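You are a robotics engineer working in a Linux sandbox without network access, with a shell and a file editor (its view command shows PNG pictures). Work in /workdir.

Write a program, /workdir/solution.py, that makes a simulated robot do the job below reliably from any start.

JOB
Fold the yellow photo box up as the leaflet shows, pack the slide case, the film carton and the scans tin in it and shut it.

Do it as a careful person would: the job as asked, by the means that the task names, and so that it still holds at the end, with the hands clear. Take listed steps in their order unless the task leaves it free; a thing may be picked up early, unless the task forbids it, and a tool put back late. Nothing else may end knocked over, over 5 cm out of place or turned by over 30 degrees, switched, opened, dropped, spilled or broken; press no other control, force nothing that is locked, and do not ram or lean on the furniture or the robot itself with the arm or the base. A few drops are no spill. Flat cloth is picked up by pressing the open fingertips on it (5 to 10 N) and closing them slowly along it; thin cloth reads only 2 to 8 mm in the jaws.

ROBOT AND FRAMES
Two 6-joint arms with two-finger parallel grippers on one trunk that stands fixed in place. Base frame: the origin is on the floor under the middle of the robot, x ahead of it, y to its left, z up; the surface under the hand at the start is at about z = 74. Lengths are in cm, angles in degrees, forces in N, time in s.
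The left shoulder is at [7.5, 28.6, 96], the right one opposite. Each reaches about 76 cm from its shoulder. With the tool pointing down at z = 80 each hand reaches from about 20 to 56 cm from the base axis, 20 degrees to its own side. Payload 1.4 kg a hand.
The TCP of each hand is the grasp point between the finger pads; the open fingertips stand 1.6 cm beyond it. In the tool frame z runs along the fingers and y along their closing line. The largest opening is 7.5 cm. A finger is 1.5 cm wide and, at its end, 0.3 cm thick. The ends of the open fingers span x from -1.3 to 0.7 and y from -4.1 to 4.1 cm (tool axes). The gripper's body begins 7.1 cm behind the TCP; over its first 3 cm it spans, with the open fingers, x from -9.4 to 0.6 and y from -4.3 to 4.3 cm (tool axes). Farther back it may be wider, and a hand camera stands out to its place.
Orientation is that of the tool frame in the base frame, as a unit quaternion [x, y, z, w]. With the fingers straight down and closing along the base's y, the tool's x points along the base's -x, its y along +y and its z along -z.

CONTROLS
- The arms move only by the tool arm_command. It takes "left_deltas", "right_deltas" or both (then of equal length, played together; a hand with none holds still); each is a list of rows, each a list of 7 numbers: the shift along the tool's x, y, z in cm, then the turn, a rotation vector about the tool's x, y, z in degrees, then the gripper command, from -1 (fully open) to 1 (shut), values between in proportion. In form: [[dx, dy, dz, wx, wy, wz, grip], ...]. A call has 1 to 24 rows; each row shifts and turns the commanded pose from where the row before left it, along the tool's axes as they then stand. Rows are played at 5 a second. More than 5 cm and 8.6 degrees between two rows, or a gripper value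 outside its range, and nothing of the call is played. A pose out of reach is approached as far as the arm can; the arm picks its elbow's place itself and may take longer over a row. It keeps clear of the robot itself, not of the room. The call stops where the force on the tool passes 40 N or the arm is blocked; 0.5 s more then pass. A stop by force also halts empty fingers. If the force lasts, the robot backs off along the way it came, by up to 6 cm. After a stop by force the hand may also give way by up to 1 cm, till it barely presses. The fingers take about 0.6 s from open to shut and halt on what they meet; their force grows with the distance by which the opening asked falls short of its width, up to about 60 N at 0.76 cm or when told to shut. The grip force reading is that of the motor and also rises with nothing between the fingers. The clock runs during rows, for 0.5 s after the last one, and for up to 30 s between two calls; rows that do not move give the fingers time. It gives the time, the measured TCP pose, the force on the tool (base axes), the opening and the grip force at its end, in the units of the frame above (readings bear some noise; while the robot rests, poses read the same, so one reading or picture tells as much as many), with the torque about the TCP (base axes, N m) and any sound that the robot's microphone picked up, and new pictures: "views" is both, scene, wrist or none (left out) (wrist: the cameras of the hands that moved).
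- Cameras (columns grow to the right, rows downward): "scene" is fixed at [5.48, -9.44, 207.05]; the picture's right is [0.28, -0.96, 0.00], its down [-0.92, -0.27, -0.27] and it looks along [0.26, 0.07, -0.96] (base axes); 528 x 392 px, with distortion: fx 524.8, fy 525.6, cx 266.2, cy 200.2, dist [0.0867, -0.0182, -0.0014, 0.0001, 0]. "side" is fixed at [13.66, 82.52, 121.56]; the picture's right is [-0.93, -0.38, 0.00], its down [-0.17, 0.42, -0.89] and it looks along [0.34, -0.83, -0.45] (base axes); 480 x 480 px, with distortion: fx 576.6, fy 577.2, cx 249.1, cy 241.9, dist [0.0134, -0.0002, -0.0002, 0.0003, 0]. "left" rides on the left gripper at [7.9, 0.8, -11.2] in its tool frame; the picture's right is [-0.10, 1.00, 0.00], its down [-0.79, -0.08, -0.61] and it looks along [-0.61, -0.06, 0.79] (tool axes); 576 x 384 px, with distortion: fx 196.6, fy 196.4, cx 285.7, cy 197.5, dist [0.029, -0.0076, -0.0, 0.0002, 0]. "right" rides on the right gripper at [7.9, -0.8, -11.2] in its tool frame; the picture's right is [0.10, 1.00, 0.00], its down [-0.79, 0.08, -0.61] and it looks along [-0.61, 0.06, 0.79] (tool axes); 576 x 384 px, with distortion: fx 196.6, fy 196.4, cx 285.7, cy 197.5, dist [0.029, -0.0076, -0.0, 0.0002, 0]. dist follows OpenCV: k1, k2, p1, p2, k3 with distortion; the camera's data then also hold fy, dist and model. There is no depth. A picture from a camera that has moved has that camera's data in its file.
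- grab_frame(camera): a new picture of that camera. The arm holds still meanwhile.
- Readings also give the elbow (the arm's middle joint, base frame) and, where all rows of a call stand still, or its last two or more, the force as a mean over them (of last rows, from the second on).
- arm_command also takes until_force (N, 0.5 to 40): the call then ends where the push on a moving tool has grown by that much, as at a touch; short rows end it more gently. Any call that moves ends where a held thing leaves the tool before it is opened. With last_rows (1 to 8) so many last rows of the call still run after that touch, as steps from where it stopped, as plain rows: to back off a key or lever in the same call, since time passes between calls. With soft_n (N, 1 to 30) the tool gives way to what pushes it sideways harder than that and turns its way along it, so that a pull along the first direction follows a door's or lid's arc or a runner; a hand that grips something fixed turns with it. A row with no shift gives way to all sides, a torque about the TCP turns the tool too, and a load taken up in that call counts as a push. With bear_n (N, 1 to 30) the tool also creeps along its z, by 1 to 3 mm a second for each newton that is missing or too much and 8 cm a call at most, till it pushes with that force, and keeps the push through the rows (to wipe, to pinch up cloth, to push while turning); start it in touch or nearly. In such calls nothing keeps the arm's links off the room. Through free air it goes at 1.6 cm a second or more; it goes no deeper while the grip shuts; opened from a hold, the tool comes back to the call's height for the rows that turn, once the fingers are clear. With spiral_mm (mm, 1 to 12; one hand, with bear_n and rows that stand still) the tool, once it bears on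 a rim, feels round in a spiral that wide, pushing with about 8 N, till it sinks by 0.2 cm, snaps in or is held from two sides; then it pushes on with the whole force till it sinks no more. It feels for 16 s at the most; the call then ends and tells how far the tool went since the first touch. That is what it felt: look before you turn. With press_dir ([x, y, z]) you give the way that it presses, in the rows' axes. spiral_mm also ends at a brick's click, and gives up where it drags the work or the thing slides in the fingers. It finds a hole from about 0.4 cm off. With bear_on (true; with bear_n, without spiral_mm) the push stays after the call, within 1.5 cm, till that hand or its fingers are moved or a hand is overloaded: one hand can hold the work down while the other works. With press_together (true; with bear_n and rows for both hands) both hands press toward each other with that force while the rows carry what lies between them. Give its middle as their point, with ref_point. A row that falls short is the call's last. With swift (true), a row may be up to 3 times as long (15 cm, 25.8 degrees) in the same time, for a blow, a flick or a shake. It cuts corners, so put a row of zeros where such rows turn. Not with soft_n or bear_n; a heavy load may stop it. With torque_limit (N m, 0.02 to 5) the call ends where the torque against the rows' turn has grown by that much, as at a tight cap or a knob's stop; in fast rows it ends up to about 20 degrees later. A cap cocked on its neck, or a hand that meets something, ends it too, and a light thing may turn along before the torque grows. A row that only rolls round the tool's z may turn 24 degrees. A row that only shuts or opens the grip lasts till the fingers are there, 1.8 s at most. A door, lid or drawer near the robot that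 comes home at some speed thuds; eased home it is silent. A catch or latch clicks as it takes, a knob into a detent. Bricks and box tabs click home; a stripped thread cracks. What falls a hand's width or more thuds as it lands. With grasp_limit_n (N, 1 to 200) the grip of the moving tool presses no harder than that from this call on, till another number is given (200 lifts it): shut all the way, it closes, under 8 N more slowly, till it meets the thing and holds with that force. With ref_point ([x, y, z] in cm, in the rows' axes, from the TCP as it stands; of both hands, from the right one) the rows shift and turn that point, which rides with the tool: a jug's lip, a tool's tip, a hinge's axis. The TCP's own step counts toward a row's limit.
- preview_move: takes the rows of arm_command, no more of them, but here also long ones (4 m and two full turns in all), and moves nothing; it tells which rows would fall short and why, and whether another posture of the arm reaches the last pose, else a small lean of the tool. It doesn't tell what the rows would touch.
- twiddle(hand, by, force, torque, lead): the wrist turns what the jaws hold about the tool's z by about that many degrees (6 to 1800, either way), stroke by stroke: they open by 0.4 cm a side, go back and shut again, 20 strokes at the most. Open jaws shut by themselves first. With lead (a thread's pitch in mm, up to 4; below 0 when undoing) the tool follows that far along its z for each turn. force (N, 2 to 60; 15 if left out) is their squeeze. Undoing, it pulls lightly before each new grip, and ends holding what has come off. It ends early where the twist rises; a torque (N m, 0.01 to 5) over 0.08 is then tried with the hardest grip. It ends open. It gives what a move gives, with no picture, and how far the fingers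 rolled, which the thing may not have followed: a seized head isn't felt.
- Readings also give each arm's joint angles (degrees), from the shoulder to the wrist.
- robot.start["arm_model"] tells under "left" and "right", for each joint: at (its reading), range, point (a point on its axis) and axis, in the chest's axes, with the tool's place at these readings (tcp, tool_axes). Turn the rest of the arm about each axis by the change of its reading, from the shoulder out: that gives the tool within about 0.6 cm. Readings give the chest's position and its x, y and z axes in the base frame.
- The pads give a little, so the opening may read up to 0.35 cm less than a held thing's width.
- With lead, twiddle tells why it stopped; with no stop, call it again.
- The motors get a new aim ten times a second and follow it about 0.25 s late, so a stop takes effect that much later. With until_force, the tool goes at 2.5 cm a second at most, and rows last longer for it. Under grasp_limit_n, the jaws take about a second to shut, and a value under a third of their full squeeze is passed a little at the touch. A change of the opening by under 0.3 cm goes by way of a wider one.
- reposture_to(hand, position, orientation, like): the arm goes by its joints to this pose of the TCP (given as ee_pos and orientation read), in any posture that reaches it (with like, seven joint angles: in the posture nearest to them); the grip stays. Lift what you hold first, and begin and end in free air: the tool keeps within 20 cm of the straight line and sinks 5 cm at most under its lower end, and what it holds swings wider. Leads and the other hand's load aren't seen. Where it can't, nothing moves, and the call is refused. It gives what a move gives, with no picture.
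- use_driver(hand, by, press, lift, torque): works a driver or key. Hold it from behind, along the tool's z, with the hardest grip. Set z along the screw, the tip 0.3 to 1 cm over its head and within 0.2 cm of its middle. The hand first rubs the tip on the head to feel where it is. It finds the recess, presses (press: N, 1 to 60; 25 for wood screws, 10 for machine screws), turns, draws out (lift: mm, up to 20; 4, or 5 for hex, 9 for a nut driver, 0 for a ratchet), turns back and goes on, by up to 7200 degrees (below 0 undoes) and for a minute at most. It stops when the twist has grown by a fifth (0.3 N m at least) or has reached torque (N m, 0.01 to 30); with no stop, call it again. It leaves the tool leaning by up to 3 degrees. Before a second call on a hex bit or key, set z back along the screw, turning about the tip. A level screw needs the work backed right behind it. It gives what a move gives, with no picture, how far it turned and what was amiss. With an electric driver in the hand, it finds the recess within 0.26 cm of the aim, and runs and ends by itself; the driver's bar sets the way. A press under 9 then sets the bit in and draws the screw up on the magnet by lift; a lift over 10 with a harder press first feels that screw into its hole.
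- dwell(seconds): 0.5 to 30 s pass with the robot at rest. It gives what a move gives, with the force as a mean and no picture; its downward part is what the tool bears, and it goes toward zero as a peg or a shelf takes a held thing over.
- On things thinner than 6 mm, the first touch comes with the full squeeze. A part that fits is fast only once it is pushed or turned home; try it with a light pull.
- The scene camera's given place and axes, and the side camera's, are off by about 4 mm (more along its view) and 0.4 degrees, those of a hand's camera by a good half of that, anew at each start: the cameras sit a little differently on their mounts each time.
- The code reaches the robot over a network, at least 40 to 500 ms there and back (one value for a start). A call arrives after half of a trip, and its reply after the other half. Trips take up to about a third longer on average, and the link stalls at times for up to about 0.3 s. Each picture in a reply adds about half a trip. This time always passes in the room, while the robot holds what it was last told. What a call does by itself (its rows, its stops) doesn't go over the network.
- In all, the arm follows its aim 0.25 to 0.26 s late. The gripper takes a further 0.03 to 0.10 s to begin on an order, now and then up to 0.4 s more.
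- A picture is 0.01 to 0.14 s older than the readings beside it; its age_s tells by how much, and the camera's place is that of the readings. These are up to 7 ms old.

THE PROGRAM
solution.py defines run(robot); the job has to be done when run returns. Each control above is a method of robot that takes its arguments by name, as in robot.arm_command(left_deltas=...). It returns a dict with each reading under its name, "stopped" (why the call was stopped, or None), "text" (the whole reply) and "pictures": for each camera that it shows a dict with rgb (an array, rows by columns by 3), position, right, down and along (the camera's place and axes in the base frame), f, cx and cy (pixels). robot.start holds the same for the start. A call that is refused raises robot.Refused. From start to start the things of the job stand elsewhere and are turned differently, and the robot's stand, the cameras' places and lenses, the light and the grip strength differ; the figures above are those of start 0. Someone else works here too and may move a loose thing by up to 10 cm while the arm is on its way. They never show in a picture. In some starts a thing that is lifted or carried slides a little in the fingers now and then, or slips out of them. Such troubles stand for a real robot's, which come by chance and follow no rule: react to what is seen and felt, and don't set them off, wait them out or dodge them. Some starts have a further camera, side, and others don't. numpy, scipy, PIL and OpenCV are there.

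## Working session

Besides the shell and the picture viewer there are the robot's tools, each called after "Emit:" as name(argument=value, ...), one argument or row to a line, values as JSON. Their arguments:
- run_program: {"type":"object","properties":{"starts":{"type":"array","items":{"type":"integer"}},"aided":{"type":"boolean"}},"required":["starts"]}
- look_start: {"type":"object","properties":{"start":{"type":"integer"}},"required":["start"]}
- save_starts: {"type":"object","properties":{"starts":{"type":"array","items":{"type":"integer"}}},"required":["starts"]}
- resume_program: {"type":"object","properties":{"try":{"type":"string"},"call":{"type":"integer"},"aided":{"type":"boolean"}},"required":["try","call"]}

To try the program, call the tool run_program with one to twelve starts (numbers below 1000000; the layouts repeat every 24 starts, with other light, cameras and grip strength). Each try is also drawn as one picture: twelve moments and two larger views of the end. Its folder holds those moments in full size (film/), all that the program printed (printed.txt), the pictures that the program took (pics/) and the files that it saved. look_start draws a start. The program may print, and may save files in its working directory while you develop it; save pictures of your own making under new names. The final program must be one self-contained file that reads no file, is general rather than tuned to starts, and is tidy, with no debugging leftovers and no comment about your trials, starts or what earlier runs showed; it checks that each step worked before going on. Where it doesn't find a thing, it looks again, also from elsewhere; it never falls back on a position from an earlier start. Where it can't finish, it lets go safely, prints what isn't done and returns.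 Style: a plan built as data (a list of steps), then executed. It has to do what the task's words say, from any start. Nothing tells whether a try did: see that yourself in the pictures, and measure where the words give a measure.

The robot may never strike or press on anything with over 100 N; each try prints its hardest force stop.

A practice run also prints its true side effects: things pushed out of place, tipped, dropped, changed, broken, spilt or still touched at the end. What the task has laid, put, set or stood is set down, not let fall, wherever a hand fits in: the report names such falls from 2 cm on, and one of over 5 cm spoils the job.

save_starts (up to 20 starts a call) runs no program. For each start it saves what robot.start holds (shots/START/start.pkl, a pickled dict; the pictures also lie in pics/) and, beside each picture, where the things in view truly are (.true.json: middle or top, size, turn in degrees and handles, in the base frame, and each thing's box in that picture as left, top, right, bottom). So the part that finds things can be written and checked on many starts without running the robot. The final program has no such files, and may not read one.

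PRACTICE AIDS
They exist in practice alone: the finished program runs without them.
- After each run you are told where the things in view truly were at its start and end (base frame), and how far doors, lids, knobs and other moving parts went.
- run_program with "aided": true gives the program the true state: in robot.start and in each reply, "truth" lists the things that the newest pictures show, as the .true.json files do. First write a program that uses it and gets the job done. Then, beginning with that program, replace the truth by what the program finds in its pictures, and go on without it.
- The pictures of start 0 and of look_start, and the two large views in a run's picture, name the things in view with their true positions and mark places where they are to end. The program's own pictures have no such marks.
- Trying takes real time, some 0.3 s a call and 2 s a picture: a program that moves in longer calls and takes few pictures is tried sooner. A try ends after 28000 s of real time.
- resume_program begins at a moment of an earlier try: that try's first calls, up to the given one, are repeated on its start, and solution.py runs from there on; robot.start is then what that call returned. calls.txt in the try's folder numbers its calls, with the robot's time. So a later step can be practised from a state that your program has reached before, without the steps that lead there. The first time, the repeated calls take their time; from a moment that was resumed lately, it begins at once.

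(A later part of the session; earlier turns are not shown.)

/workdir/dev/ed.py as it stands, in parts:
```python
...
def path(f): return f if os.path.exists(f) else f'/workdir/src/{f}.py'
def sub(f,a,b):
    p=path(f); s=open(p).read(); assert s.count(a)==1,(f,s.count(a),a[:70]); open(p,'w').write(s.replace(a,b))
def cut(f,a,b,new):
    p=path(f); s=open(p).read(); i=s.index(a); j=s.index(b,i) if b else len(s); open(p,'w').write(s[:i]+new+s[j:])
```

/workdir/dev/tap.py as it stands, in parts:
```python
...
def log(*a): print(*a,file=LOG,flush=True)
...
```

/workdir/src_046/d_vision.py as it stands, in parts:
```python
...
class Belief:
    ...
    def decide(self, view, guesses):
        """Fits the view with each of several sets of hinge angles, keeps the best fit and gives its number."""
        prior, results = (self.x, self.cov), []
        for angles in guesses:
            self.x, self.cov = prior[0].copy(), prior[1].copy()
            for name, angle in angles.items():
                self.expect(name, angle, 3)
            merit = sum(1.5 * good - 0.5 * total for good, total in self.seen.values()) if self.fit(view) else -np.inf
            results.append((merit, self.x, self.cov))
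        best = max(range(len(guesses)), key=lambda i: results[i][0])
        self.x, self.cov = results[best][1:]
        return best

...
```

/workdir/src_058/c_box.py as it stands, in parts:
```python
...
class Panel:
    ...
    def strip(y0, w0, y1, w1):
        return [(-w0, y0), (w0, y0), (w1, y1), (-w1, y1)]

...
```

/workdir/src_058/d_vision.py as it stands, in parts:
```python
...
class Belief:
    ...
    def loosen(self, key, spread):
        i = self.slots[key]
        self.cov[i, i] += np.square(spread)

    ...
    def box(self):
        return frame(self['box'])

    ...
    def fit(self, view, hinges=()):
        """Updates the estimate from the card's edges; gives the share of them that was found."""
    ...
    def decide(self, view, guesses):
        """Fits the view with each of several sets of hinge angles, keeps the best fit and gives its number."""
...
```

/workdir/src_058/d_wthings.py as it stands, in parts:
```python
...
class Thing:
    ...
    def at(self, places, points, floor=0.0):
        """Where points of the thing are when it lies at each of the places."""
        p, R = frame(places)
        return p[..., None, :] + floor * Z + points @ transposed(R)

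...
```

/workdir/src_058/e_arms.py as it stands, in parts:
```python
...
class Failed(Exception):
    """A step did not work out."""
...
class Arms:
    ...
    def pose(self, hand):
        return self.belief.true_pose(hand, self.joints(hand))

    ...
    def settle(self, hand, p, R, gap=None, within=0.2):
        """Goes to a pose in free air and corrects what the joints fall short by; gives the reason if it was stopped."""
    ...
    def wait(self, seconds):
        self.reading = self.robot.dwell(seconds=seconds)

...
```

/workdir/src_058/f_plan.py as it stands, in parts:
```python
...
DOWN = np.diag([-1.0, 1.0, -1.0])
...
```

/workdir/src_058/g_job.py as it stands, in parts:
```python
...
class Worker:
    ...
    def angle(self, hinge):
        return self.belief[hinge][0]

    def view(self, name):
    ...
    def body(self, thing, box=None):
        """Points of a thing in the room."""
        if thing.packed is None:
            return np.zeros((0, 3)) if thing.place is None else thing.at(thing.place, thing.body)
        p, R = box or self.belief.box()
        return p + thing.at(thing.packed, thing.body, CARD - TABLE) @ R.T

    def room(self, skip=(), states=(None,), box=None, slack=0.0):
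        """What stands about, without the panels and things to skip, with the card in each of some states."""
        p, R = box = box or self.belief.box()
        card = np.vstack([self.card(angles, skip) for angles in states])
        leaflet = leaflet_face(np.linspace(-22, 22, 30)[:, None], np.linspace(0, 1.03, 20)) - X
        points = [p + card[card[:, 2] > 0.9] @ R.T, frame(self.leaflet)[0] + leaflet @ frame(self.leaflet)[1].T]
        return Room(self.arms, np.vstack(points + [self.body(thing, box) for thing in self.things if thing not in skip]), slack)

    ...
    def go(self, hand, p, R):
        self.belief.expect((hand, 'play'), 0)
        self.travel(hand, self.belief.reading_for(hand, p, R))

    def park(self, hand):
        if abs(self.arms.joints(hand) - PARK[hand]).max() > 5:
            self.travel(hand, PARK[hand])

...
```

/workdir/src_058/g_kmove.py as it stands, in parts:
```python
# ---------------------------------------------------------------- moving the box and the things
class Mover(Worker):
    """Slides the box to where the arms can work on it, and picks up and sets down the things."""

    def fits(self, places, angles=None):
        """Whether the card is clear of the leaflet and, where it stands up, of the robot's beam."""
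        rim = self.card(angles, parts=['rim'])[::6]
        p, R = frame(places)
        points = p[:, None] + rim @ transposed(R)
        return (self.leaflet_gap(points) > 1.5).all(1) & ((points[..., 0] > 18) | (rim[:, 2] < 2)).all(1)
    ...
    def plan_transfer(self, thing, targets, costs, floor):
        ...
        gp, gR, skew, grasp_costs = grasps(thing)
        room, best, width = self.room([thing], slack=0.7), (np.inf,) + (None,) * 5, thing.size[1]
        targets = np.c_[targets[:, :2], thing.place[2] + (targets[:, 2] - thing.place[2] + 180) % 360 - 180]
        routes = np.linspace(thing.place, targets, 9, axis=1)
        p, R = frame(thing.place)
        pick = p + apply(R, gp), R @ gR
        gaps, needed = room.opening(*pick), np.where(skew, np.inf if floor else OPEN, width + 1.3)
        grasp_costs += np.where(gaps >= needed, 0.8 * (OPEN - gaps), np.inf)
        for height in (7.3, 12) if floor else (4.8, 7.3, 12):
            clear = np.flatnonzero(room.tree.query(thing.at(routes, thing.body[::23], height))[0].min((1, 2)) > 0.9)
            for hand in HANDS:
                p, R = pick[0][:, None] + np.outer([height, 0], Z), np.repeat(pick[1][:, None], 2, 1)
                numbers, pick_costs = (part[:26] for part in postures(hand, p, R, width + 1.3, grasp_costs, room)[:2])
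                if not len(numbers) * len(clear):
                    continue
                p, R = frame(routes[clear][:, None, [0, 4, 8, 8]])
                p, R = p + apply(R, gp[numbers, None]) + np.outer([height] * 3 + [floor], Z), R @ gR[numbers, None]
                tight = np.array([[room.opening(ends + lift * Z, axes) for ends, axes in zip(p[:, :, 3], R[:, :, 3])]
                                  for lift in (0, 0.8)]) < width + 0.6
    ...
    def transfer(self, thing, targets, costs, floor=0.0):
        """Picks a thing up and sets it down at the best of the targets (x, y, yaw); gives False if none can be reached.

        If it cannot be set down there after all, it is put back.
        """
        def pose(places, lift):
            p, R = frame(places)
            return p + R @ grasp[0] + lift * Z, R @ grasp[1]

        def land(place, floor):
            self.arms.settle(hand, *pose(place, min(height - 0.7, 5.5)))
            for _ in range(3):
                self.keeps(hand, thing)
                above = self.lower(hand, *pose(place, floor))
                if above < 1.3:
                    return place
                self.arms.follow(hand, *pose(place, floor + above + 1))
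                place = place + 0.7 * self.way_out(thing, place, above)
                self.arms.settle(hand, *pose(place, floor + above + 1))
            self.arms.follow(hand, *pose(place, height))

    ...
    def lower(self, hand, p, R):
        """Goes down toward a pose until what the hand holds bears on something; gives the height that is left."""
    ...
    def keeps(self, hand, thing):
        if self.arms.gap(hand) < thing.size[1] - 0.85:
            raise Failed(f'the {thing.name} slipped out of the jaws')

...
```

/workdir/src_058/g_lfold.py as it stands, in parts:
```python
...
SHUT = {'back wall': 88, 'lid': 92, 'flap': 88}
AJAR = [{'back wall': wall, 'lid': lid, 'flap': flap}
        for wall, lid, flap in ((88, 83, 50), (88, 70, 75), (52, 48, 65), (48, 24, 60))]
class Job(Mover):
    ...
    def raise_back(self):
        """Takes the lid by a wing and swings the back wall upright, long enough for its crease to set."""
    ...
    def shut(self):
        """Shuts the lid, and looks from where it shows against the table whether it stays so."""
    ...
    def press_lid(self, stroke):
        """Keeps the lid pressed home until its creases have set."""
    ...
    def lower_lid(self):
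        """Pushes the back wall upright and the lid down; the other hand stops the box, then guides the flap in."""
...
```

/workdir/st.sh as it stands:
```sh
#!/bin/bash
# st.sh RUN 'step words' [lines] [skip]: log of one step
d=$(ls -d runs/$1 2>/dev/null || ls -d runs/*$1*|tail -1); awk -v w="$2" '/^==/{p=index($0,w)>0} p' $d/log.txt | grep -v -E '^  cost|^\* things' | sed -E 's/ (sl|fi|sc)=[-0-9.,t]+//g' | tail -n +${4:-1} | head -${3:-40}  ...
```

```bash
cd /workdir; cat src/d_wthings.py; grep -n "def grasps" -A28 src/f_plan.py
```

```text
class Outline:
    """The convex outline of some points, seen from above."""

    def __init__(self, points):
        self.sides = ConvexHull(points[:, :2]).equations

    def outside(self, points):
        """How far outside it the points lie; below zero within it."""
        return (points[..., :2] @ self.sides[:, :2].T + self.sides[:, 2]).max(-1)

    def beyond(self, shapes):
        """How far each of several sets of points lies beyond one of its sides as a whole."""
        return (shapes[..., :2] @ self.sides[:, :2].T + self.sides[:, 2]).min(-2).max(-1)


def find_table(view, place):
    """The outline of the reddish wood that the box lies on."""
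    spots = grid(np.arange(10, 85, 0.5), np.arange(-60, 65, 0.5), TABLE)
    red, green, yellow = (np.nan_to_num(view.sample(cv2.blur(image, (3, 3)), view.local(spots)))
                          for image in (view.rgb[..., 0], view.rgb[..., 1], view.yellow))
    near = (norm(spots[:, :2] - place[:2]) < 28) & (yellow < 0.1) & (red > 1.15 * green)
    warmth = (red - green) / np.sqrt(green + 10)
    wood = (warmth > 0.68 * np.median(warmth[near])) & (yellow < 0.1)
    wood = cv2.morphologyEx(wood.reshape(150, -1).astype(np.uint8), cv2.MORPH_OPEN, np.ones((7, 7)))
    return Outline(spots[wood.ravel() > 0])


class Colours:
    """How much each pixel of a view has the colour of each thing, and how much it is white like a label or a glare."""

    def __init__(self, view, things):
        smooth = cv2.GaussianBlur(view.rgb, (0, 0), 0.7)
        red, green, blue = np.moveaxis(smooth, -1, 0)
        wood = (red > 1.12 * green) & (red < 1.8 * green) & (green > 1.08 * blue) & (view.yellow < 0.1) & (green > 40)
        wood |= not wood.any()
        self.view, self.own = view, {}
        for thing in things:
            hue = (smooth @ thing.colour / (smooth.sum(-1) + 30)).astype(np.float32)
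            hue -= max(np.median(hue[wood]), 0) + 0.015
            share = np.clip(1.4 * hue / np.maximum(cv2.dilate(hue, np.ones((5, 5))), 0.05), 0, 1)
            self.own[thing] = share * (1 - view.yellow) * (smooth.sum(-1) > 60) * view.clear
        usual = (cv2.blur(blue * wood, (71, 71)) + 0.02 * np.median(blue[wood])) / (cv2.blur(wood * 1.0, (71, 71)) + 0.02)
        self.white = np.clip((blue / usual - 1.2) / 0.6, 0, 1) * view.clear


def cover(image, shapes):
    """For each convex shape, given by pixels on and in it, the sum of the image over it."""
    sums, totals = np.pad(image.cumsum(1), ((0, 0), (1, 0))), np.zeros(len(shapes))
    for i in np.flatnonzero(np.isfinite(shapes).all((1, 2))):
        hull = cv2.convexHull(shapes[i].astype(np.float32))[:, 0]
        hull = np.roll(hull, -hull[:, 1].argmin(), 0)
        low = hull[:, 1].argmax()
        rows = np.arange(max(int(hull[0, 1]) + 1, 0), min(int(hull[low, 1]) + 1, len(sums)))
        sides = hull[:low + 1], np.roll(hull[::-1], 1, 0)[:len(hull) - low + 1]
        ends = np.sort([np.interp(rows, side[:, 1], side[:, 0]) + 0.5 for side in sides], 0)
        values = map_coordinates(sums, [[rows, rows], np.clip(ends, 0, image.shape[1])], order=1)
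        totals[i] = (values[1] - values[0]).sum()
    return totals


class Thing:
    """One of the things to pack: a block, or a drum if it is round.  Its slot is its place in the box."""

    def __init__(self, name, size, colour, slot, round_=False):
        self.name, self.size, self.colour, self.slot, self.round = name, np.array(size), colour, np.array(slot), round_
        way = np.arange(0, 360, 15)
        rim = np.c_[cosd(way), sind(way), 0 * way] / 2 if round_ else grid([-0.5, 0.5], [-0.5, 0.5], [0])
        self.corners = np.vstack([rim, rim + Z]) * size
        body = grid(*[np.linspace(-0.5, 0.5, int(edge / 0.6) + 2) for edge in size])
        self.body = np.vstack([(body[norm(body[:, :2]) <= (0.5 if round_ else 1)] + Z / 2) * size, self.corners])
        self.place, self.packed = None, None

    def at(self, places, points, floor=0.0):
        """Where points of the thing are when it lies at each of the places."""
        p, R = frame(places)
        return p[..., None, :] + floor * Z + points @ transposed(R)

    def fit(self, colours, guess, span, floor=0.0, hidden=0.0):
        """The place within span of the guess where the thing's top covers the most of its colours, and how well it does.

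        Its sides may lie in the dark, so they lose little where they show no colour.
        """
        view, own = colours.view, colours.own[self]
        foreign = np.maximum(sum(colours.own.values()) - 2 * own, 0)
        like = np.minimum(own + colours.white * (1 - np.minimum(foreign, 1)), 1) * (1 - hidden)
        unlike = view.clear * (1 - hidden) - like
        place, turns, top = np.array(guess, float), 90.0 * (not self.round), self.corners[:, 2] > 0
        for count in (4, 2, 2, 2, 2):
            steps = np.linspace(-1, 1, 2 * count + 1)
            places = place + grid(steps * span, steps * span, np.unique(steps * turns))
            shapes = view.project(view.local(self.at(places, self.corners, floor)))
            best = (cover(like - 0.15 * unlike, shapes) - 0.85 * cover(unlike, shapes[:, top])).argmax()
            place, span, turns = places[best], span / count, turns / count
        shape = np.nan_to_num(shapes[best])
        whole, ringed = shape[None], 1.4 * shape[None] - 0.4 * shape.mean(0)
        area = max(cover(np.ones_like(own), whole[:, top])[0], 30)
        merit = cover(like - unlike, whole[:, top]) - cover(like + foreign * (1 - hidden), ringed) + cover(like, whole)
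        return place, (merit[0] + min(2 * cover(own, whole)[0], 0.3 * area)) / area

    def candidates(self, colours):
        """The places in a whole view that look like the thing, with their merits."""
        view, found = colours.view, []
        patches = cv2.morphologyEx((colours.own[self] + colours.white > 0.55).astype(np.uint8), cv2.MORPH_OPEN, np.ones((3, 3)))
        _, _, stats, middles = cv2.connectedComponentsWithStats(patches)
        for area, middle in zip(stats[1:, cv2.CC_STAT_AREA], middles[1:]):
            ray = view.axes @ view.rays(middle)[0]
            distance = (TABLE + self.size[2] - view.eye[2]) / min(ray[2], -0.2)
            if 5 < area * (distance / view.picture['f']) ** 2 < 130:
                found.append(self.fit(colours, (view.eye + distance * ray) * [1, 1, 0], 3))
        return found


def make_things():
    return [Thing('slide case', (7.5, 5.5, 2.2), (-0.7, -0.1, 0.7), (-3.6, 0, 90)),
            Thing('film carton', (6.0, 3.8, 3.8), (-0.7, 1, -0.3), (3.6, 3.1, 0)),
            Thing('scans tin', (5.0, 5.0, 1.9), (1, -2, 1), (3.7, -2.7, 0), round_=True)]


383:def grasps(thing):
384-    """Tool poses in the thing's frame that hold it between the pads, how far askew each is, and their costs."""
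385-    askew = [0] if thing.round else np.array([-1, 0, 1]) * (OPEN - thing.size[1]) * 7
386-    yaw, skew, tilt = grid(np.arange(0, 360, 30 if thing.round else 180), askew, np.arange(-48, 49, 8)).T
387-    R = turn(Z, yaw + skew) @ turn(Y, tilt) @ DOWN
388-    lowest = np.minimum(R @ [0.7, 0, TIP], R @ [-1.3, 0, TIP])[:, 2]
389-    p = np.c_[(R @ [0.3, 0, -1.0])[:, :2], max(thing.size[2] - 2.1, 0.5) - lowest]
390-    return p, R, skew, (tilt / 28) ** 2 + 2.0 * (skew != 0)
391-
392-
```

```bash
cd /workdir; grep -n "def " src/g_lfold.py; sed -n '/def raise_back/,$p' src/g_lfold.py; grep -n "^SHUT\|^AJAR" -A2 src/*.py; grep -n "def decide" -A32 src/d_vision.py
```

```text
14:    def fold(self, name, enough, most):
24:    def pinch(self, stroke, name, most):
58:    def tuck(self, name):
76:    def nudge(self, side):
90:    def raise_front(self):
106:    def roll_front(self):
127:    def roll(self, stroke):
142:    def tamp(self, stroke, roll):
160:    def raise_back(self):
182:    def shut(self):
193:    def press_lid(self, stroke):
207:    def lower_lid(self):
227:    def back_off(self, stroke):
234:    def on_lid(self, stroke, *angles):
239:    def hold_ajar(self, stroke, hand, angle):
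257:    def guide_flap(self, stroke, poke, depth):
    def raise_back(self):
        """Takes the lid by a wing and swings the back wall upright, long enough for its crease to set."""
        stroke = lift_stroke()
        self.take_stance(stroke)
        self.approach(stroke, stroke.ways[0] - [0, 1, 1.5, 0, 0, 0])
        self.trace(stroke, stroke.ways[1])
        self.arms.grip(stroke.hand, 0.0, rows=4, grasp_limit_n=10)
        for way in stroke.ways[2:]:
            self.trace(stroke, way, gaps=0.0)
        self.arms.wait(15)
        way = np.array([self.way(stroke, MIDDLE)[0] + 1.9, *stroke.ways[-1, 1:4], 3.0, MIDDLE])
        self.trace(stroke, way, speed=3, rest=2)
        self.belief.expect('back wall', 40, 6)
        self.belief.expect('lid', 0, 4)
        self.belief.expect('left wing', 91, 3)
        self.trace(stroke, way + [0, 0, 3, -10, 0, 0], rest=1)
        self.let_go()
        self.belief.loosen('box', [0.5, 0.5, 2])
        self.look(stroke.hand, 'back wall')
        if self.angle('back wall') < 24:
            raise Failed('the back wall did not come up')

    def shut(self):
        """Shuts the lid, and looks from where it shows against the table whether it stays so."""
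        self.press_lid(self.lower_lid() if self.angle('lid') < 65 else None)
        p, R = self.belief.box()
        self.park('left')
        self.go('right', p + R @ [-6, -10, 13], DOWN)
        self.arms.wait(5)
        self.belief.loosen('box', [0.5, 0.8, 2])
        if self.belief.decide(self.view('right'), [SHUT, *AJAR]) != 0 or self.angle('back wall') + self.angle('lid') < 172:
            raise Failed('the lid does not stay shut')

    def press_lid(self, stroke):
        """Keeps the lid pressed home until its creases have set."""
        if not stroke:
            stroke = press_stroke()
            self.take_stance(stroke)
        (way,), (push,) = self.on_lid(stroke, 92)
        self.insist(stroke, way, push, speed=2)
        self.arms.wait(25)
        self.trace(stroke, way + [0, 0, 1.5, 0, 0, 0], speed=1)
        self.trace(stroke, way + [0, 3, 7, 0, 0, 0])
        self.arms.leaning.clear()
        for name, angle in SHUT.items():
            self.belief.expect(name, angle, 4)

    def lower_lid(self):
        """Pushes the back wall upright and the lid down; the other hand stops the box, then guides the flap in."""
        angles = self.angle('back wall'), self.angle('lid')
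        stroke, (ways, pushes) = shut_stroke(*angles), shut_ways(*angles)
        self.take_stance(stroke)
        self.trace(stroke, ways[1])
        for way, push in zip(ways[2:], pushes[2:]):
            self.trace(stroke, way, push, speed=5)
            if norm(self.arms.force(stroke.hand)) > 16:
                self.back_off(stroke)
                raise Failed('a wing stands on a side wall')
        poke = Stroke('front wall', [], np.zeros((1, 4)), ())
        poke.adopt(self.belief.box(), self.holding, self.arms.pose(self.holding)[1])
        self.holding = None
        self.arms.leaning = set(HANDS)
        if not any(self.guide_flap(stroke, poke, depth) for depth in (0.2, 0.7, 1.2)):
            self.back_off(stroke)
            raise Failed('the flap does not go in')
        return stroke

    def back_off(self, stroke):
        """Lets the lid come up again."""
        self.trace(stroke, lid_ways(SHUTTING[3::-1])[0])
        self.trace(stroke, stroke.ways[1::-1], rest=2)
        self.belief.loosen('box', [1, 2, 3])
        self.belief.decide(self.view(stroke.hand), AJAR[2:])

    def on_lid(self, stroke, *angles):
        """The ways and pushes by which the fingertips, going straight down, take the lid to these angles."""
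        ways, pushes = lid_ways([(90, angle) for angle in angles], np.clip(-self.way(stroke, MIDDLE)[1], 4.4, 6.5))
        return ways + [0, 0, stroke.lift, 0, 0, 0], pushes

    def hold_ajar(self, stroke, hand, angle):
        """Brings the lid to an angle, going by what the other hand's camera shows."""
        for _ in range(4):
            _, out, up = self.way(stroke, MIDDLE)[:3]
            angles = np.arange(40, 90.0)
            heights = lid_ways([(90, each) for each in angles], max(-out, 3))[0][:, 2]
            self.belief.loosen('box', [0.4, 0.8, 1.5])
            for name, value, spread in (('back wall', 89, 2), ('lid', np.interp(stroke.lift - up, -heights, angles), 6),
                                        ('flap', min(self.angle('flap'), 65), 6)):
                self.belief.expect(name, value, spread)
            self.look(hand)
            seen = self.angle('back wall') + self.angle('lid') - 90
            stroke.lift = np.clip(up - np.interp(seen, angles, heights), -1.2, 1.2)
            if abs(seen - angle) < 3:
                break
            (way,), (push,) = self.on_lid(stroke, angle)
            self.trace(stroke, way, push, speed=3, rest=3)

    def guide_flap(self, stroke, poke, depth):
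        """With the lid held ajar, bends the flap in past the front wall and lowers the lid onto it; tells whether it is in."""
        ahead = foremost(self.belief.box()[1].T @ self.arms.pose(poke.hand)[1]) @ poke.axes
        flap = np.array([[0, out - ahead[1], up - ahead[2], 0, 0, MIDDLE] for out, up in (
            (4.5, 8), (4.3, 12.3), (0.8, 10.3), (-2.3 - depth, 8.6), (-2.1 - depth, 7.7), (-1.3, 7.2), (1.5, 7.0))])
        if self.angle('lid') > 70:
            self.trace(stroke, *self.on_lid(stroke, 58))
        self.trace(poke, flap[:2], rest=2)
        self.hold_ajar(stroke, poke.hand, 62)
        lid, pushes = self.on_lid(stroke, 62, 69, 76, 85)
        self.trace(poke, flap[2])
        push = self.insist(poke, flap[3], [0, -4, -1], speed=3)
        for k, share in ((1, 1), (2, 1), (3, 0)):
            courses = self.course(stroke, lid[k], pushes[k] + [0, -2 * share, 0]), self.course(poke, flap[k + 3], push * share)
            self.arms.send({course[0]: self.arms.rows(*course, least=9 - 4 * share) for course in courses})
        self.trace(poke, flap[:2], rest=2)
        down = self.way(stroke, MIDDLE)[2] < lid[2, 2] + 0.2
        self.belief.loosen('box', [0.4, 0.8, 2])
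        return self.belief.decide(self.view(poke.hand), [{**SHUT, 'lid': 87}, *AJAR[:2]]) == 0 and down


src/f_plan.py:338:SHUTTING = [(50, 5), (70, 15), (88, 27), (90, 38), (90, 47), (90, 55)]
src/f_plan.py-339-
src/f_plan.py-340-
--
src/g_lfold.py:6:SHUT = {'back wall': 88, 'lid': 92, 'flap': 88}
src/g_lfold.py:7:AJAR = [{'back wall': wall, 'lid': lid, 'flap': flap}
src/g_lfold.py-8-        for wall, lid, flap in ((88, 83, 50), (88, 70, 75), (52, 48, 65), (48, 24, 60))]
src/g_lfold.py-9-
214:    def decide(self, view, guesses):
215-        """Fits the view with each of several sets of hinge angles, keeps the best fit and gives its number."""
216-        prior, results = (self.x, self.cov), []
217-        for (number, angles), anew in product(enumerate(guesses), (False, True)):
218-            self.x, self.cov = prior[0].copy(), prior[1].copy()
219-            for name, angle in angles.items():
220-                self.expect(name, angle, 4)
221-            if anew:
222-                self.expect('box', find_box(view, self.angles(), self['box'], (5, 5, 8)), [1, 1, 3])
223-            if self.fit(view):
224-                merit = sum(1.5 * good - 0.5 * total for good, total in self.seen.values()) - 12 * anew
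225-                results.append((merit, number, self.x, self.cov))
226-        _, best, self.x, self.cov = max(results, key=lambda result: result[0], default=(0, None, *prior))
227-        return best
228-
229-    def search(self, view, hinge):
230-        """Sets a hinge to the angle that explains the view best, nearness to the expected one counting a little."""
231-        expected, scores = self[hinge][0], {}
232-        for angle in np.arange(0, 91 if 'side' in hinge else 103, 3.0):
233-            self.expect(hinge, angle)
234-            local, across, along, backed = self.outline(view, family(hinge), False)[:4]
235-            offset, found = find_edges(view, local, across, along, backed, np.full(len(local), 5), 5)
236-            support = np.where(found, 1 - abs(offset) / 8, -0.5) * np.where(backed, 0.5, 1)
237-            scores[angle] = support.sum() - abs(angle - expected) / 8
238-        self.expect(hinge, max(scores, key=scores.get))
239-        return self[hinge][0]
240-
241-    def match(self, view, names):
242-        prior, stiffness, cov = self.x.copy(), np.linalg.inv(self.cov), self.cov
243-        for widest in (30, 22, 14, 9, 6, 4, 3):
244-            local, across, along, backed, rates, owner = self.outline(view, names)
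245-            if len(local) < 30:
246-                break
```

```bash
cd /workdir; W=170 ./st.sh 058_start115 'shut the lid' 100
```

```text
== shut the lid call 459 t=792 LS=89 RS=89 LFE=90 RFE=90 LBE=93 RBE=89 FW=90 WT=79 IW=100 BW=38 FLAP=56 LW=92 RW=97
462 r [-0.2 -13.7 8.5] F[2 -0 -2] g0.0 
463 look right moved [0.0 -0.0 -0.0] err [0.1 0.4 0.1] 289 WT:74>75(79) IW:95>95(100) 
464 r [-0.1 -9.7 5.5] F[-1 -1 1] g0.0 
465 r [-0.1 -8.2 4.2] F[-3 -1 2] g0.0 B=37.6,5.4,6
466 r [0.1 -8.2 4.2] F[-1 -1 0] g0.0 B=37.6,5.5,6
  stance left [ -1.5  16.    5.  270. ] right
468 l a-0.0 I[20.8 12.9] r-37 F[1 1 -1] g0.0 / [0.1 -8.2 4.2][-2 -1 -0] 
469 look left moved [0.0 -0.0 0.0] err [0.1 0.1 0.2] 231 WT:75>75(79) IW:95>95(100) 
470 l a-0.3 I[14.4 5.3] r-38 F[0 1 2] g0.0 / [0.1 -8.2 4.2][-0 -0 -0] 
471 l a0.2 I[6.5 8.8] r-40 F[2 1 -1] g0.0 / [0.1 -8.2 4.2][-1 0 -0] BW=58 LID=1
472 l a0.1 I[2.3 10.7] r-40 F[1 1 -1] g0.0 / [0.1 -8.2 4.2][-1 -1 0] BW=82 LID=3
473 l a0.0 I[-1.9 10.4] r-39 F[-3 3 2] g0.0 / [0.1 -8.3 4.2][-2 -3 -0] BW=90 LID=26 B=37.6,5.4,6,z74.3,t1
474 l a-0.0 I[-3.1 9.6] r-39 F[-0 3 2] g0.0 / [0.1 -8.3 4.2][-0 -2 0] RBE=91 LID=40
475 l a-0.1 I[-3.6 8.9] r-38 F[-1 2 2] g0.0 / [0.1 -8.3 4.2][-0 -2 -1] LID=48 B=37.5,5.3,7
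476 l a-0.1 I[-4.1 8.3] r-38 F[-1 1 3] g0.0 / [0.1 -8.3 4.2][-0 -2 0] LID=55
477 r [-0.1 -12.5 11.6] F[1 0 -1] g0.0 / [-1.5 3.5 8.3][-2 1 3] LID=56
478 look right moved [-0.0 -0.2 0.6] err [0.2 0.1 -0.2] 382 IW:95>94(100) 
479 l a0.0 I[-4.4 7.7] r-38 F[1 3 3] g0.0 / [-0.2 -12.3 11.5][0 -1 -1] LID=64 B=37.6,5.1,7
480 look right moved [-0.0 -0.2 0.1] err [0.0 0.2 -0.1] 312 IW:94>94(100) 
* ajar lift 0.11
481 r [-0.0 -9.0 9.7] F[-3 0 -0] g0.0 / [-1.4 3.4 7.7][-1 2 3]
482 r [-0.0 -5.6 8.0] F[-3 -4 1] g0.0 / [-1.4 3.4 7.6][0 3 5] RBE=90 LID=65 FLAP=116
483 l a0.1 I[-4.5 7.3] r-38 F[1 5 6] g0.0 / [-0.1 -5.7 7.2][0 -3 0] LID=70 FLAP=121
484 l a0.1 I[-4.6 6.6] r-38 F[0 3 5] g0.0 / [-0.1 -6.8 6.6][-2 -3 -1] LID=80 FLAP=97
485 l a0.1 I[-4.6 5.7] r-38 F[-2 0 5] g0.0 / [-0.1 -9.7 6.5][2 -1 -1] LID=91 FLAP=90
486 r [-0.0 -12.7 11.8] F[2 0 -2] g0.0 / [-1.4 3.1 5.7][-2 -1 5] LS=90 LBE=92 LID=92 FLAP=89
* decide 2 BW=92 LID=85 FLAP=76 
488 l a0.1 I[-4.6 8.1] r-37 F[1 -1 -1] g0.0 / [0.2 -12.8 11.9][1 1 -1] 
489 r [-0.2 -12.6 11.6] F[0 0 -1] g0.0 / [-1.4 3.2 8.1][2 -1 -1] FLAP=88
490 look right moved [0.1 0.1 0.3] err [-0.1 0.3 0.4] 182 IW:94>94(100) LID:61>87(92) FLAP:65>73(88) 
491 l a0.0 I[-4.3 8.6] r-37 F[-1 -0 -1] g0.0 / [-0.4 -12.7 11.7][1 -0 -2] 
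492 look right moved [-0.1 0.0 -0.3] err [-0.2 0.3 0.1] 240 IW:94>94(100) LID:66>88(92) FLAP:65>71(88) 
493 l a0.1 I[-4.3 8.6] r-37 F[1 -1 1] g0.0 / [-0.2 -12.7 11.7][1 -1 -1] 
494 look right moved [-0.0 0.0 -0.0] err [-0.3 0.3 0.1] 242 IW:94>94(100) LID:66>88(92) FLAP:65>71(88) 
495 l a-0.0 I[-4.2 8.5] r-37 F[1 -1 0] g0.0 / [-0.2 -12.7 11.8][1 -0 -2] 
496 look right moved [0.0 -0.0 -0.0] err [-0.2 0.3 0.1] 241 IW:94>94(100) LID:67>88(92) FLAP:65>71(88) 
497 l a-0.0 I[-4.2 8.5] r-37 F[3 0 -1] g0.0 / [-0.2 -12.7 11.8][1 -1 -1] 
* ajar lift 1.20
498 r [-0.3 -9.0 9.9] F[-2 -0 1] g0.0 / [-1.5 3.4 8.5][1 -1 -1] 
499 r [-0.0 -4.7 8.5] F[-4 -1 3] g0.0 / [-1.5 3.4 8.5][1 0 -0] 
500 l a0.3 I[-4.4 7.9] r-37 F[-2 1 1] g0.0 / [-0.0 -4.8 7.7][-0 -0 2] 
501 l a0.3 I[-4.5 7.3] r-37 F[-0 0 1] g0.0 / [-0.2 -6.4 7.0][1 1 0] 
502 l a0.1 I[-4.0 6.3] r-36 F[-0 0 2] g0.0 / [-0.2 -9.7 6.6][-2 -0 0] 
503 r [-0.1 -12.5 11.9] F[3 0 -1] g0.0 / [-1.4 3.6 6.3][-1 -0 1] 
* decide 2 BW=91 LID=87 FLAP=75 
505 l a0.0 I[-4.1 9.0] r-36 F[2 0 -2] g0.0 / [-0.2 -12.5 11.9][2 0 -1] 
506 r [-0.0 -12.6 11.7] F[2 0 -2] g0.0 / [-1.5 3.5 9.1][3 -1 -1] 
507 look right moved [0.6 0.0 0.2] err [0.5 0.3 0.4] 255 IW:94>94(100) LID:60>75(92) FLAP:65>79(88) 
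508 l a0.2 I[-4.1 8.5] r-37 F[-2 -0 1] g0.0 / [-0.8 -12.5 11.9][2 0 -2] 
509 look right moved [-0.4 -0.2 -0.7] err [0.0 0.1 -0.3] 239 IW:94>94(100) LID:66>88(92) FLAP:65>71(88) 
510 l a0.0 I[-4.1 8.4] r-36 F[3 -0 -1] g0.0 / [-0.1 -12.5 11.8][1 0 -1] 
511 look right moved [-0.1 -0.0 -0.0] err [-0.0 0.1 -0.3] 244 IW:94>94(100) LID:67>88(92) FLAP:65>71(88) 
512 l a0.1 I[-4.1 8.3] r-36 F[2 -0 -2] g0.0 / [-0.0 -12.5 11.8][1 1 -1] 
513 look right moved [-0.0 0.0 -0.0] err [-0.0 0.1 -0.3] 240 IW:94>94(100) LID:67>88(92) FLAP:65>71(88) 
514 l a0.1 I[-4.1 8.3] r-36 F[2 0 -1] g0.0 / [-0.0 -12.5 11.8][0 -0 -1] 
* ajar lift 1.20
515 r [-0.4 -9.0 9.8] F[1 -1 1] g0.0 / [-1.5 3.6 8.3][3 -0 -1] 
516 r [-0.0 -4.1 8.5] F[-3 -2 2] g0.0 / [-1.5 3.5 8.4][2 0 -1] 
517 l a0.4 I[-4.4 8.0] r-37 F[-1 1 1] g0.0 / [-0.1 -4.3 7.6][-3 -1 1] 
518 l a0.3 I[-4.4 7.2] r-37 F[1 1 1] g0.0 / [-0.2 -6.4 7.1][-1 0 1] 
519 l a0.1 I[-4.0 6.2] r-36 F[-1 0 0] g0.0 / [-0.3 -9.7 6.8][0 0 -1] 
520 r [-0.0 -12.6 11.8] F[1 -0 -2] g0.0 / [-1.3 3.6 6.2][0 0 2] 
* decide 2 BW=93 LID=85 FLAP=76 
522 l a-0.1 I[7.0 8.3] r-38 F[-3 -1 0] g0.0 / [0.1 -12.8 11.8][2 -1 -1] 
523 l a-0.1 I[20.7 13.0] r-38 F[0 0 -1] g0.0 / [0.1 -12.8 11.8][1 1 -1] 
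* decide 1 BW=51 LID=27 FLAP=60 
* RECOVER ['the flap does not go in']
527 look scene moved [0.8 0.4 -1.6] err [-0.0 0.1 -1.2] 384 IW:94>94(100) BW:51>88(90) LID:27>19(92) FLAP:60>62(88) RW:98>90(97) 
530 r [-0.2 -13.7 8.6] F[-1 0 -0] g0.0 
531 look right moved [0.2 0.0 0.8] err [0.2 0.1 -0.3] 253 FW:90>81(90) IW:94>94(100) LID:19>18(92) FLAP:62>62(88) RW:90>90(97) 
532 r [-0.1 -9.9 5.4] F[-2 -0 2] g0.0 
533 r [-0.1 -8.4 4.2] F[-2 -1 0] g0.0 
534 r [-0.0 -8.3 4.3] F[-1 -1 0] g0.0 
  stance left [ -1.5  16.    0.  270. ] right
536 l a-0.2 I[1.0 20.4] r-38 F[-3 1 0] g0.0 / [-0.0 -8.3 4.3][-1 0 0] 
* RECOVER ['the box was not seen']
538 r [0.3 -15.2 9.3] F[-0 -0 -1] g0.0 / [-1.6 8.6 20.4][0 0 0] 
541 look scene moved [-0.2 -0.1 -0.4] err [-0.1 0.0 -0.7] 292 FW:81>86(90) IW:94>94(100) LID:18>16(92) FLAP:62>64(88) LS:94>95(90) RW:90>83(97) 
544 r [-0.3 -13.7 8.6] F[-1 0 1] g0.0 
545 look right moved [0.1 0.1 0.5] err [-0.0 0.1 -0.2] 261 FW:86>81(90) IW:94>94(100) LID:16>16(92) FLAP:64>63(88) LS:95>95(90) RW:83>83(97) RFE:86>85(90) 
546 r [-0.0 -9.9 5.4] F[-0 -1 1] g0.0 
547 r [-0.2 -8.3 4.2] F[-3 -2 1] g0.0
548 r [-0.0 -8.2 4.2] F[-1 0 0] g0.0 B=37.6,5.2,7
  stance left [ -1.5  16.    0.  270. ] right
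550 l a-0.2 I[0.9 20.4] r-37 F[-2 -0 -0] g0.0 / [-0.0 -8.2 4.2][0 1 -0]
* RECOVER ['the box was not seen']
552 r [0.4 -15.3 9.5] F[1 0 -2] g0.0 / [-1.7 8.5 20.4][-2 1 -1] LBE=90 BW=88
555 look scene moved [-0.2 -0.0 -0.6] err [-0.2 -0.0 -0.8] 320 FW:81>86(90) IW:94>94(100) BW:91>92(88) LID:16>13(92) FLAP:63>63(88) LS:95>96(90) RW:83>79(97) RFE:85>85(90
558 r [-0.3 -13.7 8.6] F[-3 0 1] g0.0 
559 look right moved [0.2 0.1 0.3] err [-0.0 0.1 -0.5] 273 IW:94>95(100) LID:13>13(92) FLAP:63>63(88) LS:96>95(90) RW:79>79(97) 
560 r [0.1 -9.8 5.4] F[-3 -1 3] g0.0 
561 r [-0.1 -8.3 4.3] F[-0 -0 1] g0.0 B=37.5,5.3,7
562 r [-0.0 -8.3 4.3] F[0 1 1] g0.0 RW=96
  stance left [ -1.5  16.    0.  270. ] right
564 l a-0.3 I[1.0 20.5] r-37 F[-3 0 -0] g0.0 / [-0.0 -8.3 4.3][0 -1 2] 
* RECOVER ['the box was not seen']
566 r [0.5 -15.1 9.6] F[-1 0 -1] g0.0 / [-1.7 8.7 20.5][-2 -0 0] 
569 look scene moved [-0.2 -0.0 -0.4] err [-0.1 -0.0 -0.9] 294 IW:95>95(100) BW:92>95(88) LID:13>9(92) FLAP:63>63(88) LS:95>96(90) RW:79>78(96) 
572 r [-0.2 -13.7 8.6] F[-3 1 1] g0.0 
```

```bash
cd /workdir; cat > /tmp/dec.py <<'E'
import re,glob
for f in sorted(glob.glob('runs/0[45]*_start*/log.txt')):
    S={}; on=False; out=[]
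    for l in open(f):
        if l.startswith('== shut'): on=True
        if not l.startswith('* decide'):
            for k,v in re.findall(r'\b(BW|LID|FLAP)=(-?\d+)',l): S[k]=int(v)
        elif on: out.append(l[9:].strip().replace('BW=','').replace('LID=','').replace('FLAP=','')[:14]+'(%s %s %s)'%(S.get('BW'),S.get('LID'),S.get('FLAP')))
    if out: print(f.split('/')[1],' | '.join(out)[:260])
E
python3 /tmp/dec.py | tail -62; ls runs/058_start115/pics | grep png | sort -n | tail -42 | head -24 | tr '\n' ' '
```

```text
046_start12 0 88 80 93(91 40 59) | 0 88 91 88(55 20 59)
046_start13 0 89 87 93(87 89 90) | 0 86 94 88(88 94 85)
046_start4 1 87 76 59(90 72 58) | 0 89 85 93(90 84 95) | 1 87 83 95(88 93 87)
048_start25 0 89 91 88(88 94 86) | 0 88 93 88(88 95 85)
048_start29 1 93 84 44(90 86 34) | 1 93 84 45(90 86 28) | 1 94 83 45(90 87 19) | 1 93 85 44(91 86 28) | 1 93 85 43(90 86 29) | 1 93 85 44(90 86 27)
048_start36 0 88 93 88(88 94 86) | 0 89 93 88(89 94 86)
048_start39 1 92 85 44(90 86 35) | 1 92 85 45(90 86 30) | 1 93 84 46(90 87 21)
049_start30 0 87 91 88(88 92 88) | 0 87 93 88(88 94 86)
049_start31 0 87 93 88(88 93 87) | 0 89 92 88(89 94 86)
049_start34 0 88 93 88(88 92 88) | 0 88 94 88(88 94 85)
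049_start35 0 87 94 88(89 92 88) | 0 88 92 88(88 94 86)
049_start38 0 87 92 88(88 94 86) | 0 88 93 87(88 95 85)
049_start40 0 89 92 88(90 90 90) | 0 88 92 87(89 94 86)
049_start41 0 88 89 88(90 91 89) | 0 89 91 88(89 93 87)
049_start42 0 88 91 88(88 93 87) | 0 87 92 88(89 94 86)
049_start43 0 87 91 88(88 92 87) | 2 88 89 75(88 94 85) | 0 88 90 88(89 94 86)
049_start44 0 87 91 88(89 91 89) | 0 87 92 88(88 94 86)
049_start47 0 87 92 88(90 92 89) | 0 89 91 88(90 93 87)
052_start48 0 86 92 88(88 93 87) | 0 87 93 88(88 94 86)
052_start49 0 87 90 88(88 91 88) | 0 87 93 88(88 95 85)
052_start50 0 88 89 88(90 90 90) | 0 88 91 88(90 93 87)
052_start51 1 83 93 61(90 92 89) | 0 86 92 88(88 94 86) | 0 88 90 88(90 93 87)
052_start52 0 88 92 88(90 91 90) | 2 91 69 73(89 93 87) | 0 89 95 88(88 94 86)
052_start53 0 87 94 88(88 93 87) | 0 87 93 88(88 95 85)
052_start56 0 87 95 88(88 94 86) | 0 89 91 88(88 94 86)
052_start60 0 87 92 88(88 93 87) | 0 85 94 88(88 94 85)
052_start61 0 88 90 87(88 95 85) | 0 87 93 88(88 94 86)
052_start63 0 87 90 88(88 91 89) | 0 88 92 88(88 94 86)
052_start69 0 87 92 88(88 93 87) | 0 87 94 88(88 95 85)
053_start78 0 88 91 88(89 92 88) | 0 88 92 88(89 94 86)
053_start81 0 88 89 88(90 90 90) | 0 88 92 88(89 94 86)
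053_start82 0 87 90 88(88 93 86) | 0 87 92 88(88 94 85)
053_start83 0 87 90 88(88 91 89) | 0 87 92 88(88 94 85)
053_start88 0 87 90 88(88 92 88) | 0 87 92 88(88 95 85)
053_start89 0 88 90 88(90 91 89) | 0 88 92 88(89 93 87)
053_start90 0 86 94 88(88 93 87) | 0 87 92 88(88 94 86)
053_start91 0 87 90 88(89 90 90) | 0 88 92 88(89 94 86)
053_start92 0 87 90 88(88 92 88) | 0 87 92 88(88 95 85)
053_start95 0 87 93 88(89 93 87) | 0 88 92 88(89 94 86)
057_start103 0 87 91 88(88 92 88) | 0 87 92 88(88 95 85)
057_start104 0 87 91 88(88 92 88) | 0 89 91 88(88 95 85)
057_start109 0 87 91 88(90 91 90) | 0 88 91 88(89 93 87)
057_start118 0 88 90 88(88 94 86) | 2 96 83 72(88 94 86) | 0 88 92 91(89 94 86)
057_start127 0 87 93 88(88 93 87) | 0 88 93 88(89 94 86)
057_start142 0 88 90 88(88 94 86) | 0 88 93 88(89 94 86)
058_start102 0 87 90 88(89 93 87) | 0 87 92 88(88 94 86)
058_start106 0 87 92 88(88 93 87) | 0 86 92 88(88 95 85)
058_start107 0 87 90 88(88 91 88) | 2 89 90 75(88 95 85) | 0 89 91 88(88 94 86)
058_start113 0 87 91 88(88 93 87) | 0 87 92 88(88 94 85)
058_start115 2 92 85 76(90 92 89) | 2 91 87 75(90 92 88) | 2 93 85 76(90 92 88) | 1 51 27 60(90 92 88)
058_start116 0 89 89 88(90 91 89) | 0 87 93 88(90 93 87)
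058_start119 0 87 94 88(88 94 86) | 0 87 92 88(88 94 85)
058_start133 0 87 91 88(88 94 85) | 0 88 93 88(88 94 86)
058_start166 0 87 94 88(88 94 86) | 0 86 93 88(88 95 85)
058_start98 0 87 92 88(88 93 86) | 0 88 93 88(88 94 85)
058_start99 0 88 90 88(90 90 90) | 0 88 91 88(89 93 87)
586_left.png 590_scene.png 591_scene.png 594_right.png 600_left.png 604_scene.png 605_scene.png 608_right.png 614_left.png 618_scene.png 619_scene.png 622_right.png 628_left.png 632_scene.png 633_scene.png 636_right.png 642_left.png 646_scene.png 647_scene.png 650_right.png 656_left.png 660_scene.png 661_scene.png 664_right.png 
```

```bash
cd /workdir; cp -r src src_058b; python3 - <<'E'
import sys; sys.path.insert(0,'dev')
from ed import sub,cut
f='src/g_lfold.py'
cut(f,'    def shut(self):','    def press_lid(self, stroke):','''    def shut(self):
        """Shuts the lid from wherever it stands, and looks whether it stays so."""
        if self.angle('back wall') + self.angle('lid') > 60:
            self.inspect_lid([SHUT, *AJAR, {}])
        if self.angle('back wall') < 24:
            self.raise_back()
        self.press_lid(self.lower_lid() if self.angle('lid') < 65 else None)
        self.inspect_lid([SHUT, *AJAR])
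        if not self.lid_is_down():
            raise Failed('the lid does not stay shut')

    def inspect_lid(self, guesses):
        """Looks at the lid from where it shows against the table."""
        p, R = self.belief.box()
        self.park('left')
        self.go('right', p + R @ [-6, -10, 13], DOWN)
        self.arms.wait(5)
        self.belief.loosen('box', [0.5, 0.8, 2])
        self.belief.decide(self.view('right'), guesses)

    def lid_is_down(self):
        """Whether the lid lies level with its flap inside."""
        return self.angle('back wall') + self.angle('lid') > 172 and self.angle('flap') > 68

''')
sub(f,"self.belief.decide(self.view(stroke.hand), AJAR[2:])","self.belief.decide(self.view(stroke.hand), [SHUT, *AJAR])")
sub(f,"""        return self.belief.decide(self.view(poke.hand), [{**SHUT, 'lid': 87}, *AJAR[:2]]) == 0 and down
""","""        self.belief.decide(self.view(poke.hand), [{**SHUT, 'lid': 87}, *AJAR[:2]])
        return down and self.lid_is_down()
""")
f='src/d_vision.py'
sub(f,"keeps the best fit and gives its number.","and keeps the best fit.") 
E
grep -n "decide" src/*.py; sed -n '/def cut/,$p' dev/ed.py; sed -n '/def decide/,/def search/p' src/d_vision.py;  sed -n '/def shut(/,/def lower_lid/p' src/g_lfold.py | head -50
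```

```text
src/d_vision.py:214:    def decide(self, view, guesses):
src/g_lfold.py:123:        self.belief.decide(self.view(stroke.hand), [ROLLED] if locked else [ROLLED, UNROLLED, RAISED])
src/g_lfold.py:200:        self.belief.decide(self.view('right'), guesses)
src/g_lfold.py:245:        self.belief.decide(self.view(stroke.hand), [SHUT, *AJAR])
src/g_lfold.py:288:        self.belief.decide(self.view(poke.hand), [{**SHUT, 'lid': 87}, *AJAR[:2]])
def cut(f,a,b,new):
    p=path(f); s=open(p).read(); i=s.index(a); j=s.index(b,i) if b else len(s); open(p,'w').write(s[:i]+new+s[j:])
    def decide(self, view, guesses):
        """Fits the view with each of several sets of hinge angles, and keeps the best fit."""
        prior, results = (self.x, self.cov), []
        for (number, angles), anew in product(enumerate(guesses), (False, True)):
            self.x, self.cov = prior[0].copy(), prior[1].copy()
            for name, angle in angles.items():
                self.expect(name, angle, 4)
            if anew:
                self.expect('box', find_box(view, self.angles(), self['box'], (5, 5, 8)), [1, 1, 3])
            if self.fit(view):
                merit = sum(1.5 * good - 0.5 * total for good, total in self.seen.values()) - 12 * anew
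                results.append((merit, number, self.x, self.cov))
        _, best, self.x, self.cov = max(results, key=lambda result: result[0], default=(0, None, *prior))
        return best

    def search(self, view, hinge):
    def shut(self):
        """Shuts the lid from wherever it stands, and looks whether it stays so."""
        if self.angle('back wall') + self.angle('lid') > 60:
            self.inspect_lid([SHUT, *AJAR, {}])
        if self.angle('back wall') < 24:
            self.raise_back()
        self.press_lid(self.lower_lid() if self.angle('lid') < 65 else None)
        self.inspect_lid([SHUT, *AJAR])
        if not self.lid_is_down():
            raise Failed('the lid does not stay shut')

    def inspect_lid(self, guesses):
        """Looks at the lid from where it shows against the table."""
        p, R = self.belief.box()
        self.park('left')
        self.go('right', p + R @ [-6, -10, 13], DOWN)
        self.arms.wait(5)
        self.belief.loosen('box', [0.5, 0.8, 2])
        self.belief.decide(self.view('right'), guesses)

    def lid_is_down(self):
        """Whether the lid lies level with its flap inside."""
        return self.angle('back wall') + self.angle('lid') > 172 and self.angle('flap') > 68

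    def press_lid(self, stroke):
        """Keeps the lid pressed home until its creases have set."""
        if not stroke:
            stroke = press_stroke()
            self.take_stance(stroke)
        (way,), (push,) = self.on_lid(stroke, 92)
        self.insist(stroke, way, push, speed=2)
        self.arms.wait(25)
        self.trace(stroke, way + [0, 0, 1.5, 0, 0, 0], speed=1)
        self.trace(stroke, way + [0, 3, 7, 0, 0, 0])
        self.arms.leaning.clear()
        for name, angle in SHUT.items():
            self.belief.expect(name, angle, 4)

    def lower_lid(self):
```

```bash
cd /workdir; python3 - <<'E'
import sys; sys.path.insert(0,'dev')
from ed import sub,cut
f='src/d_vision.py'
sub(f,"Fits the view with each of several sets of hinge angles, and keeps the best fit.","Fits the view with each of several sets of hinge angles and keeps the best fit; tells whether there was one.")
sub(f,"for (number, angles), anew in product(enumerate(guesses), (False, True)):","for angles, anew in product(guesses, (False, True)):")
sub(f,"""                results.append((merit, number, self.x, self.cov))
        _, best, self.x, self.cov = max(results, key=lambda result: result[0], default=(0, None, *prior))
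        return best
""","""                results.append((merit, self.x, self.cov))
        _, self.x, self.cov = max(results, key=lambda result: result[0], default=(0, *prior))
        return bool(results)
""")
f='src/g_lfold.py'
sub(f,"""        self.belief.decide(self.view('right'), guesses)
""","""        if not self.belief.decide(self.view('right'), guesses):
            raise Failed('the box was not seen')
""")
f='src/g_kmove.py'
sub(f,"""        for height in (7.3, 12) if floor else (4.8, 7.3, 12):
            clear = np.flatnonzero(room.tree.query(thing.at(routes, thing.body[::23], height))[0].min((1, 2)) > 0.9)
""","""        for height in (8, 12) if floor else (4.8, 8, 12):
            clear = np.flatnonzero(room.tree.query(thing.at(routes, thing.body[::23], height - SLIDE))[0].min((1, 2)) > 0.5)
""")
sub(f,"""            self.arms.settle(hand, *pose(place, min(height - 0.7, 5.5)))
            for _ in range(3):
                self.keeps(hand, thing)
                above = self.lower(hand, *pose(place, floor))
                if above < 1.3:
                    return place
""","""            self.arms.settle(hand, *pose(place, min(height - 0.7, 5.5)))
            above = np.inf
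            for _ in range(3):
                self.keeps(hand, thing)
                before, above = above, self.lower(hand, *pose(place, floor))
                if above < 1.3 or above < SLIDE + 0.8 and abs(above - before) < 0.4:
                    return place
""")
sub(f,"""        If it cannot be set down there after all, it is put back.
""","""        If it comes to rest equally high at two places, it has slid down in the jaws and stands well.
        If it cannot be set down after all, it is put back.
""")
sub(f,"""class Mover(Worker):""","""SLIDE = 2.2   # how far a thing may slide down in the jaws


class Mover(Worker):""")
E
head -8 src/g_kmove.py; grep -n "SLIDE" src/*.py; sed -n '/^class Room/,/^def /p' src/e_arms.py src/f_plan.py | head -50; grep -h "^\* \(pack\|aside\)" runs/05[278]*/log.txt | awk '{print $2,$(NF-4)}' | sort | uniq -c
```

```text
# ---------------------------------------------------------------- moving the box and the things
SLIDE = 2.2   # how far a thing may slide down in the jaws


class Mover(Worker):
    """Slides the box to where the arms can work on it, and picks up and sets down the things."""

    def fits(self, places, angles=None):
src/g_kmove.py:2:SLIDE = 2.2   # how far a thing may slide down in the jaws
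src/g_kmove.py:179:            clear = np.flatnonzero(room.tree.query(thing.at(routes, thing.body[::23], height - SLIDE))[0].min((1, 2)) > 0.5)
src/g_kmove.py:215:                if above < 1.3 or above < SLIDE + 0.8 and abs(above - before) < 0.4:
class Room:
    """What the arms have to keep clear of; slack lets them come that much nearer."""

    def __init__(self, arms, points, slack=0.0):
        self.arms, self.tree, self.slack = arms, cKDTree(points), slack

    def gap(self, spheres):
        near = self.tree.query(spheres, distance_upper_bound=9)[0] + self.slack
        body = slice(0, len(ARM_SHAPE))
        above = (spheres[..., body, 2] - RADII[body] - TABLE).min(-1)
        return np.minimum(np.minimum((near - RADII).min(-1), above), np.minimum(trunk_gap(spheres) - 0.7, 5))

    def opening(self, p, R):
        """How far the jaws may be open on their way down to each of some poses at one spot, without meeting anything."""
        points = self.tree.data[norm((self.tree.data - p.reshape(-1, 3).mean(0))[:, :2]) < 14]
        x, y, z = np.moveaxis((np.vstack([points, points - 2.5 * Z]) - p[..., None, :]) @ R, -1, 0)
        back = TIP + 0.3 - z
        beside = (back > 0) & (back < 8.5) & (x < 1.1) & (x > -1.7 - 1.1 * back)
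        return np.where(beside, 2 * (abs(y) - 0.6 - 0.15 * back), OPEN).min(-1, initial=OPEN)


def postures(hand, p, R, gaps, costs, room):
     73 aside 4.8
      1 aside 7.3
      1 aside carton
      3 aside case
    120 pack 7.3
      3 pack carton
      3 pack case
      1 pack tin
```

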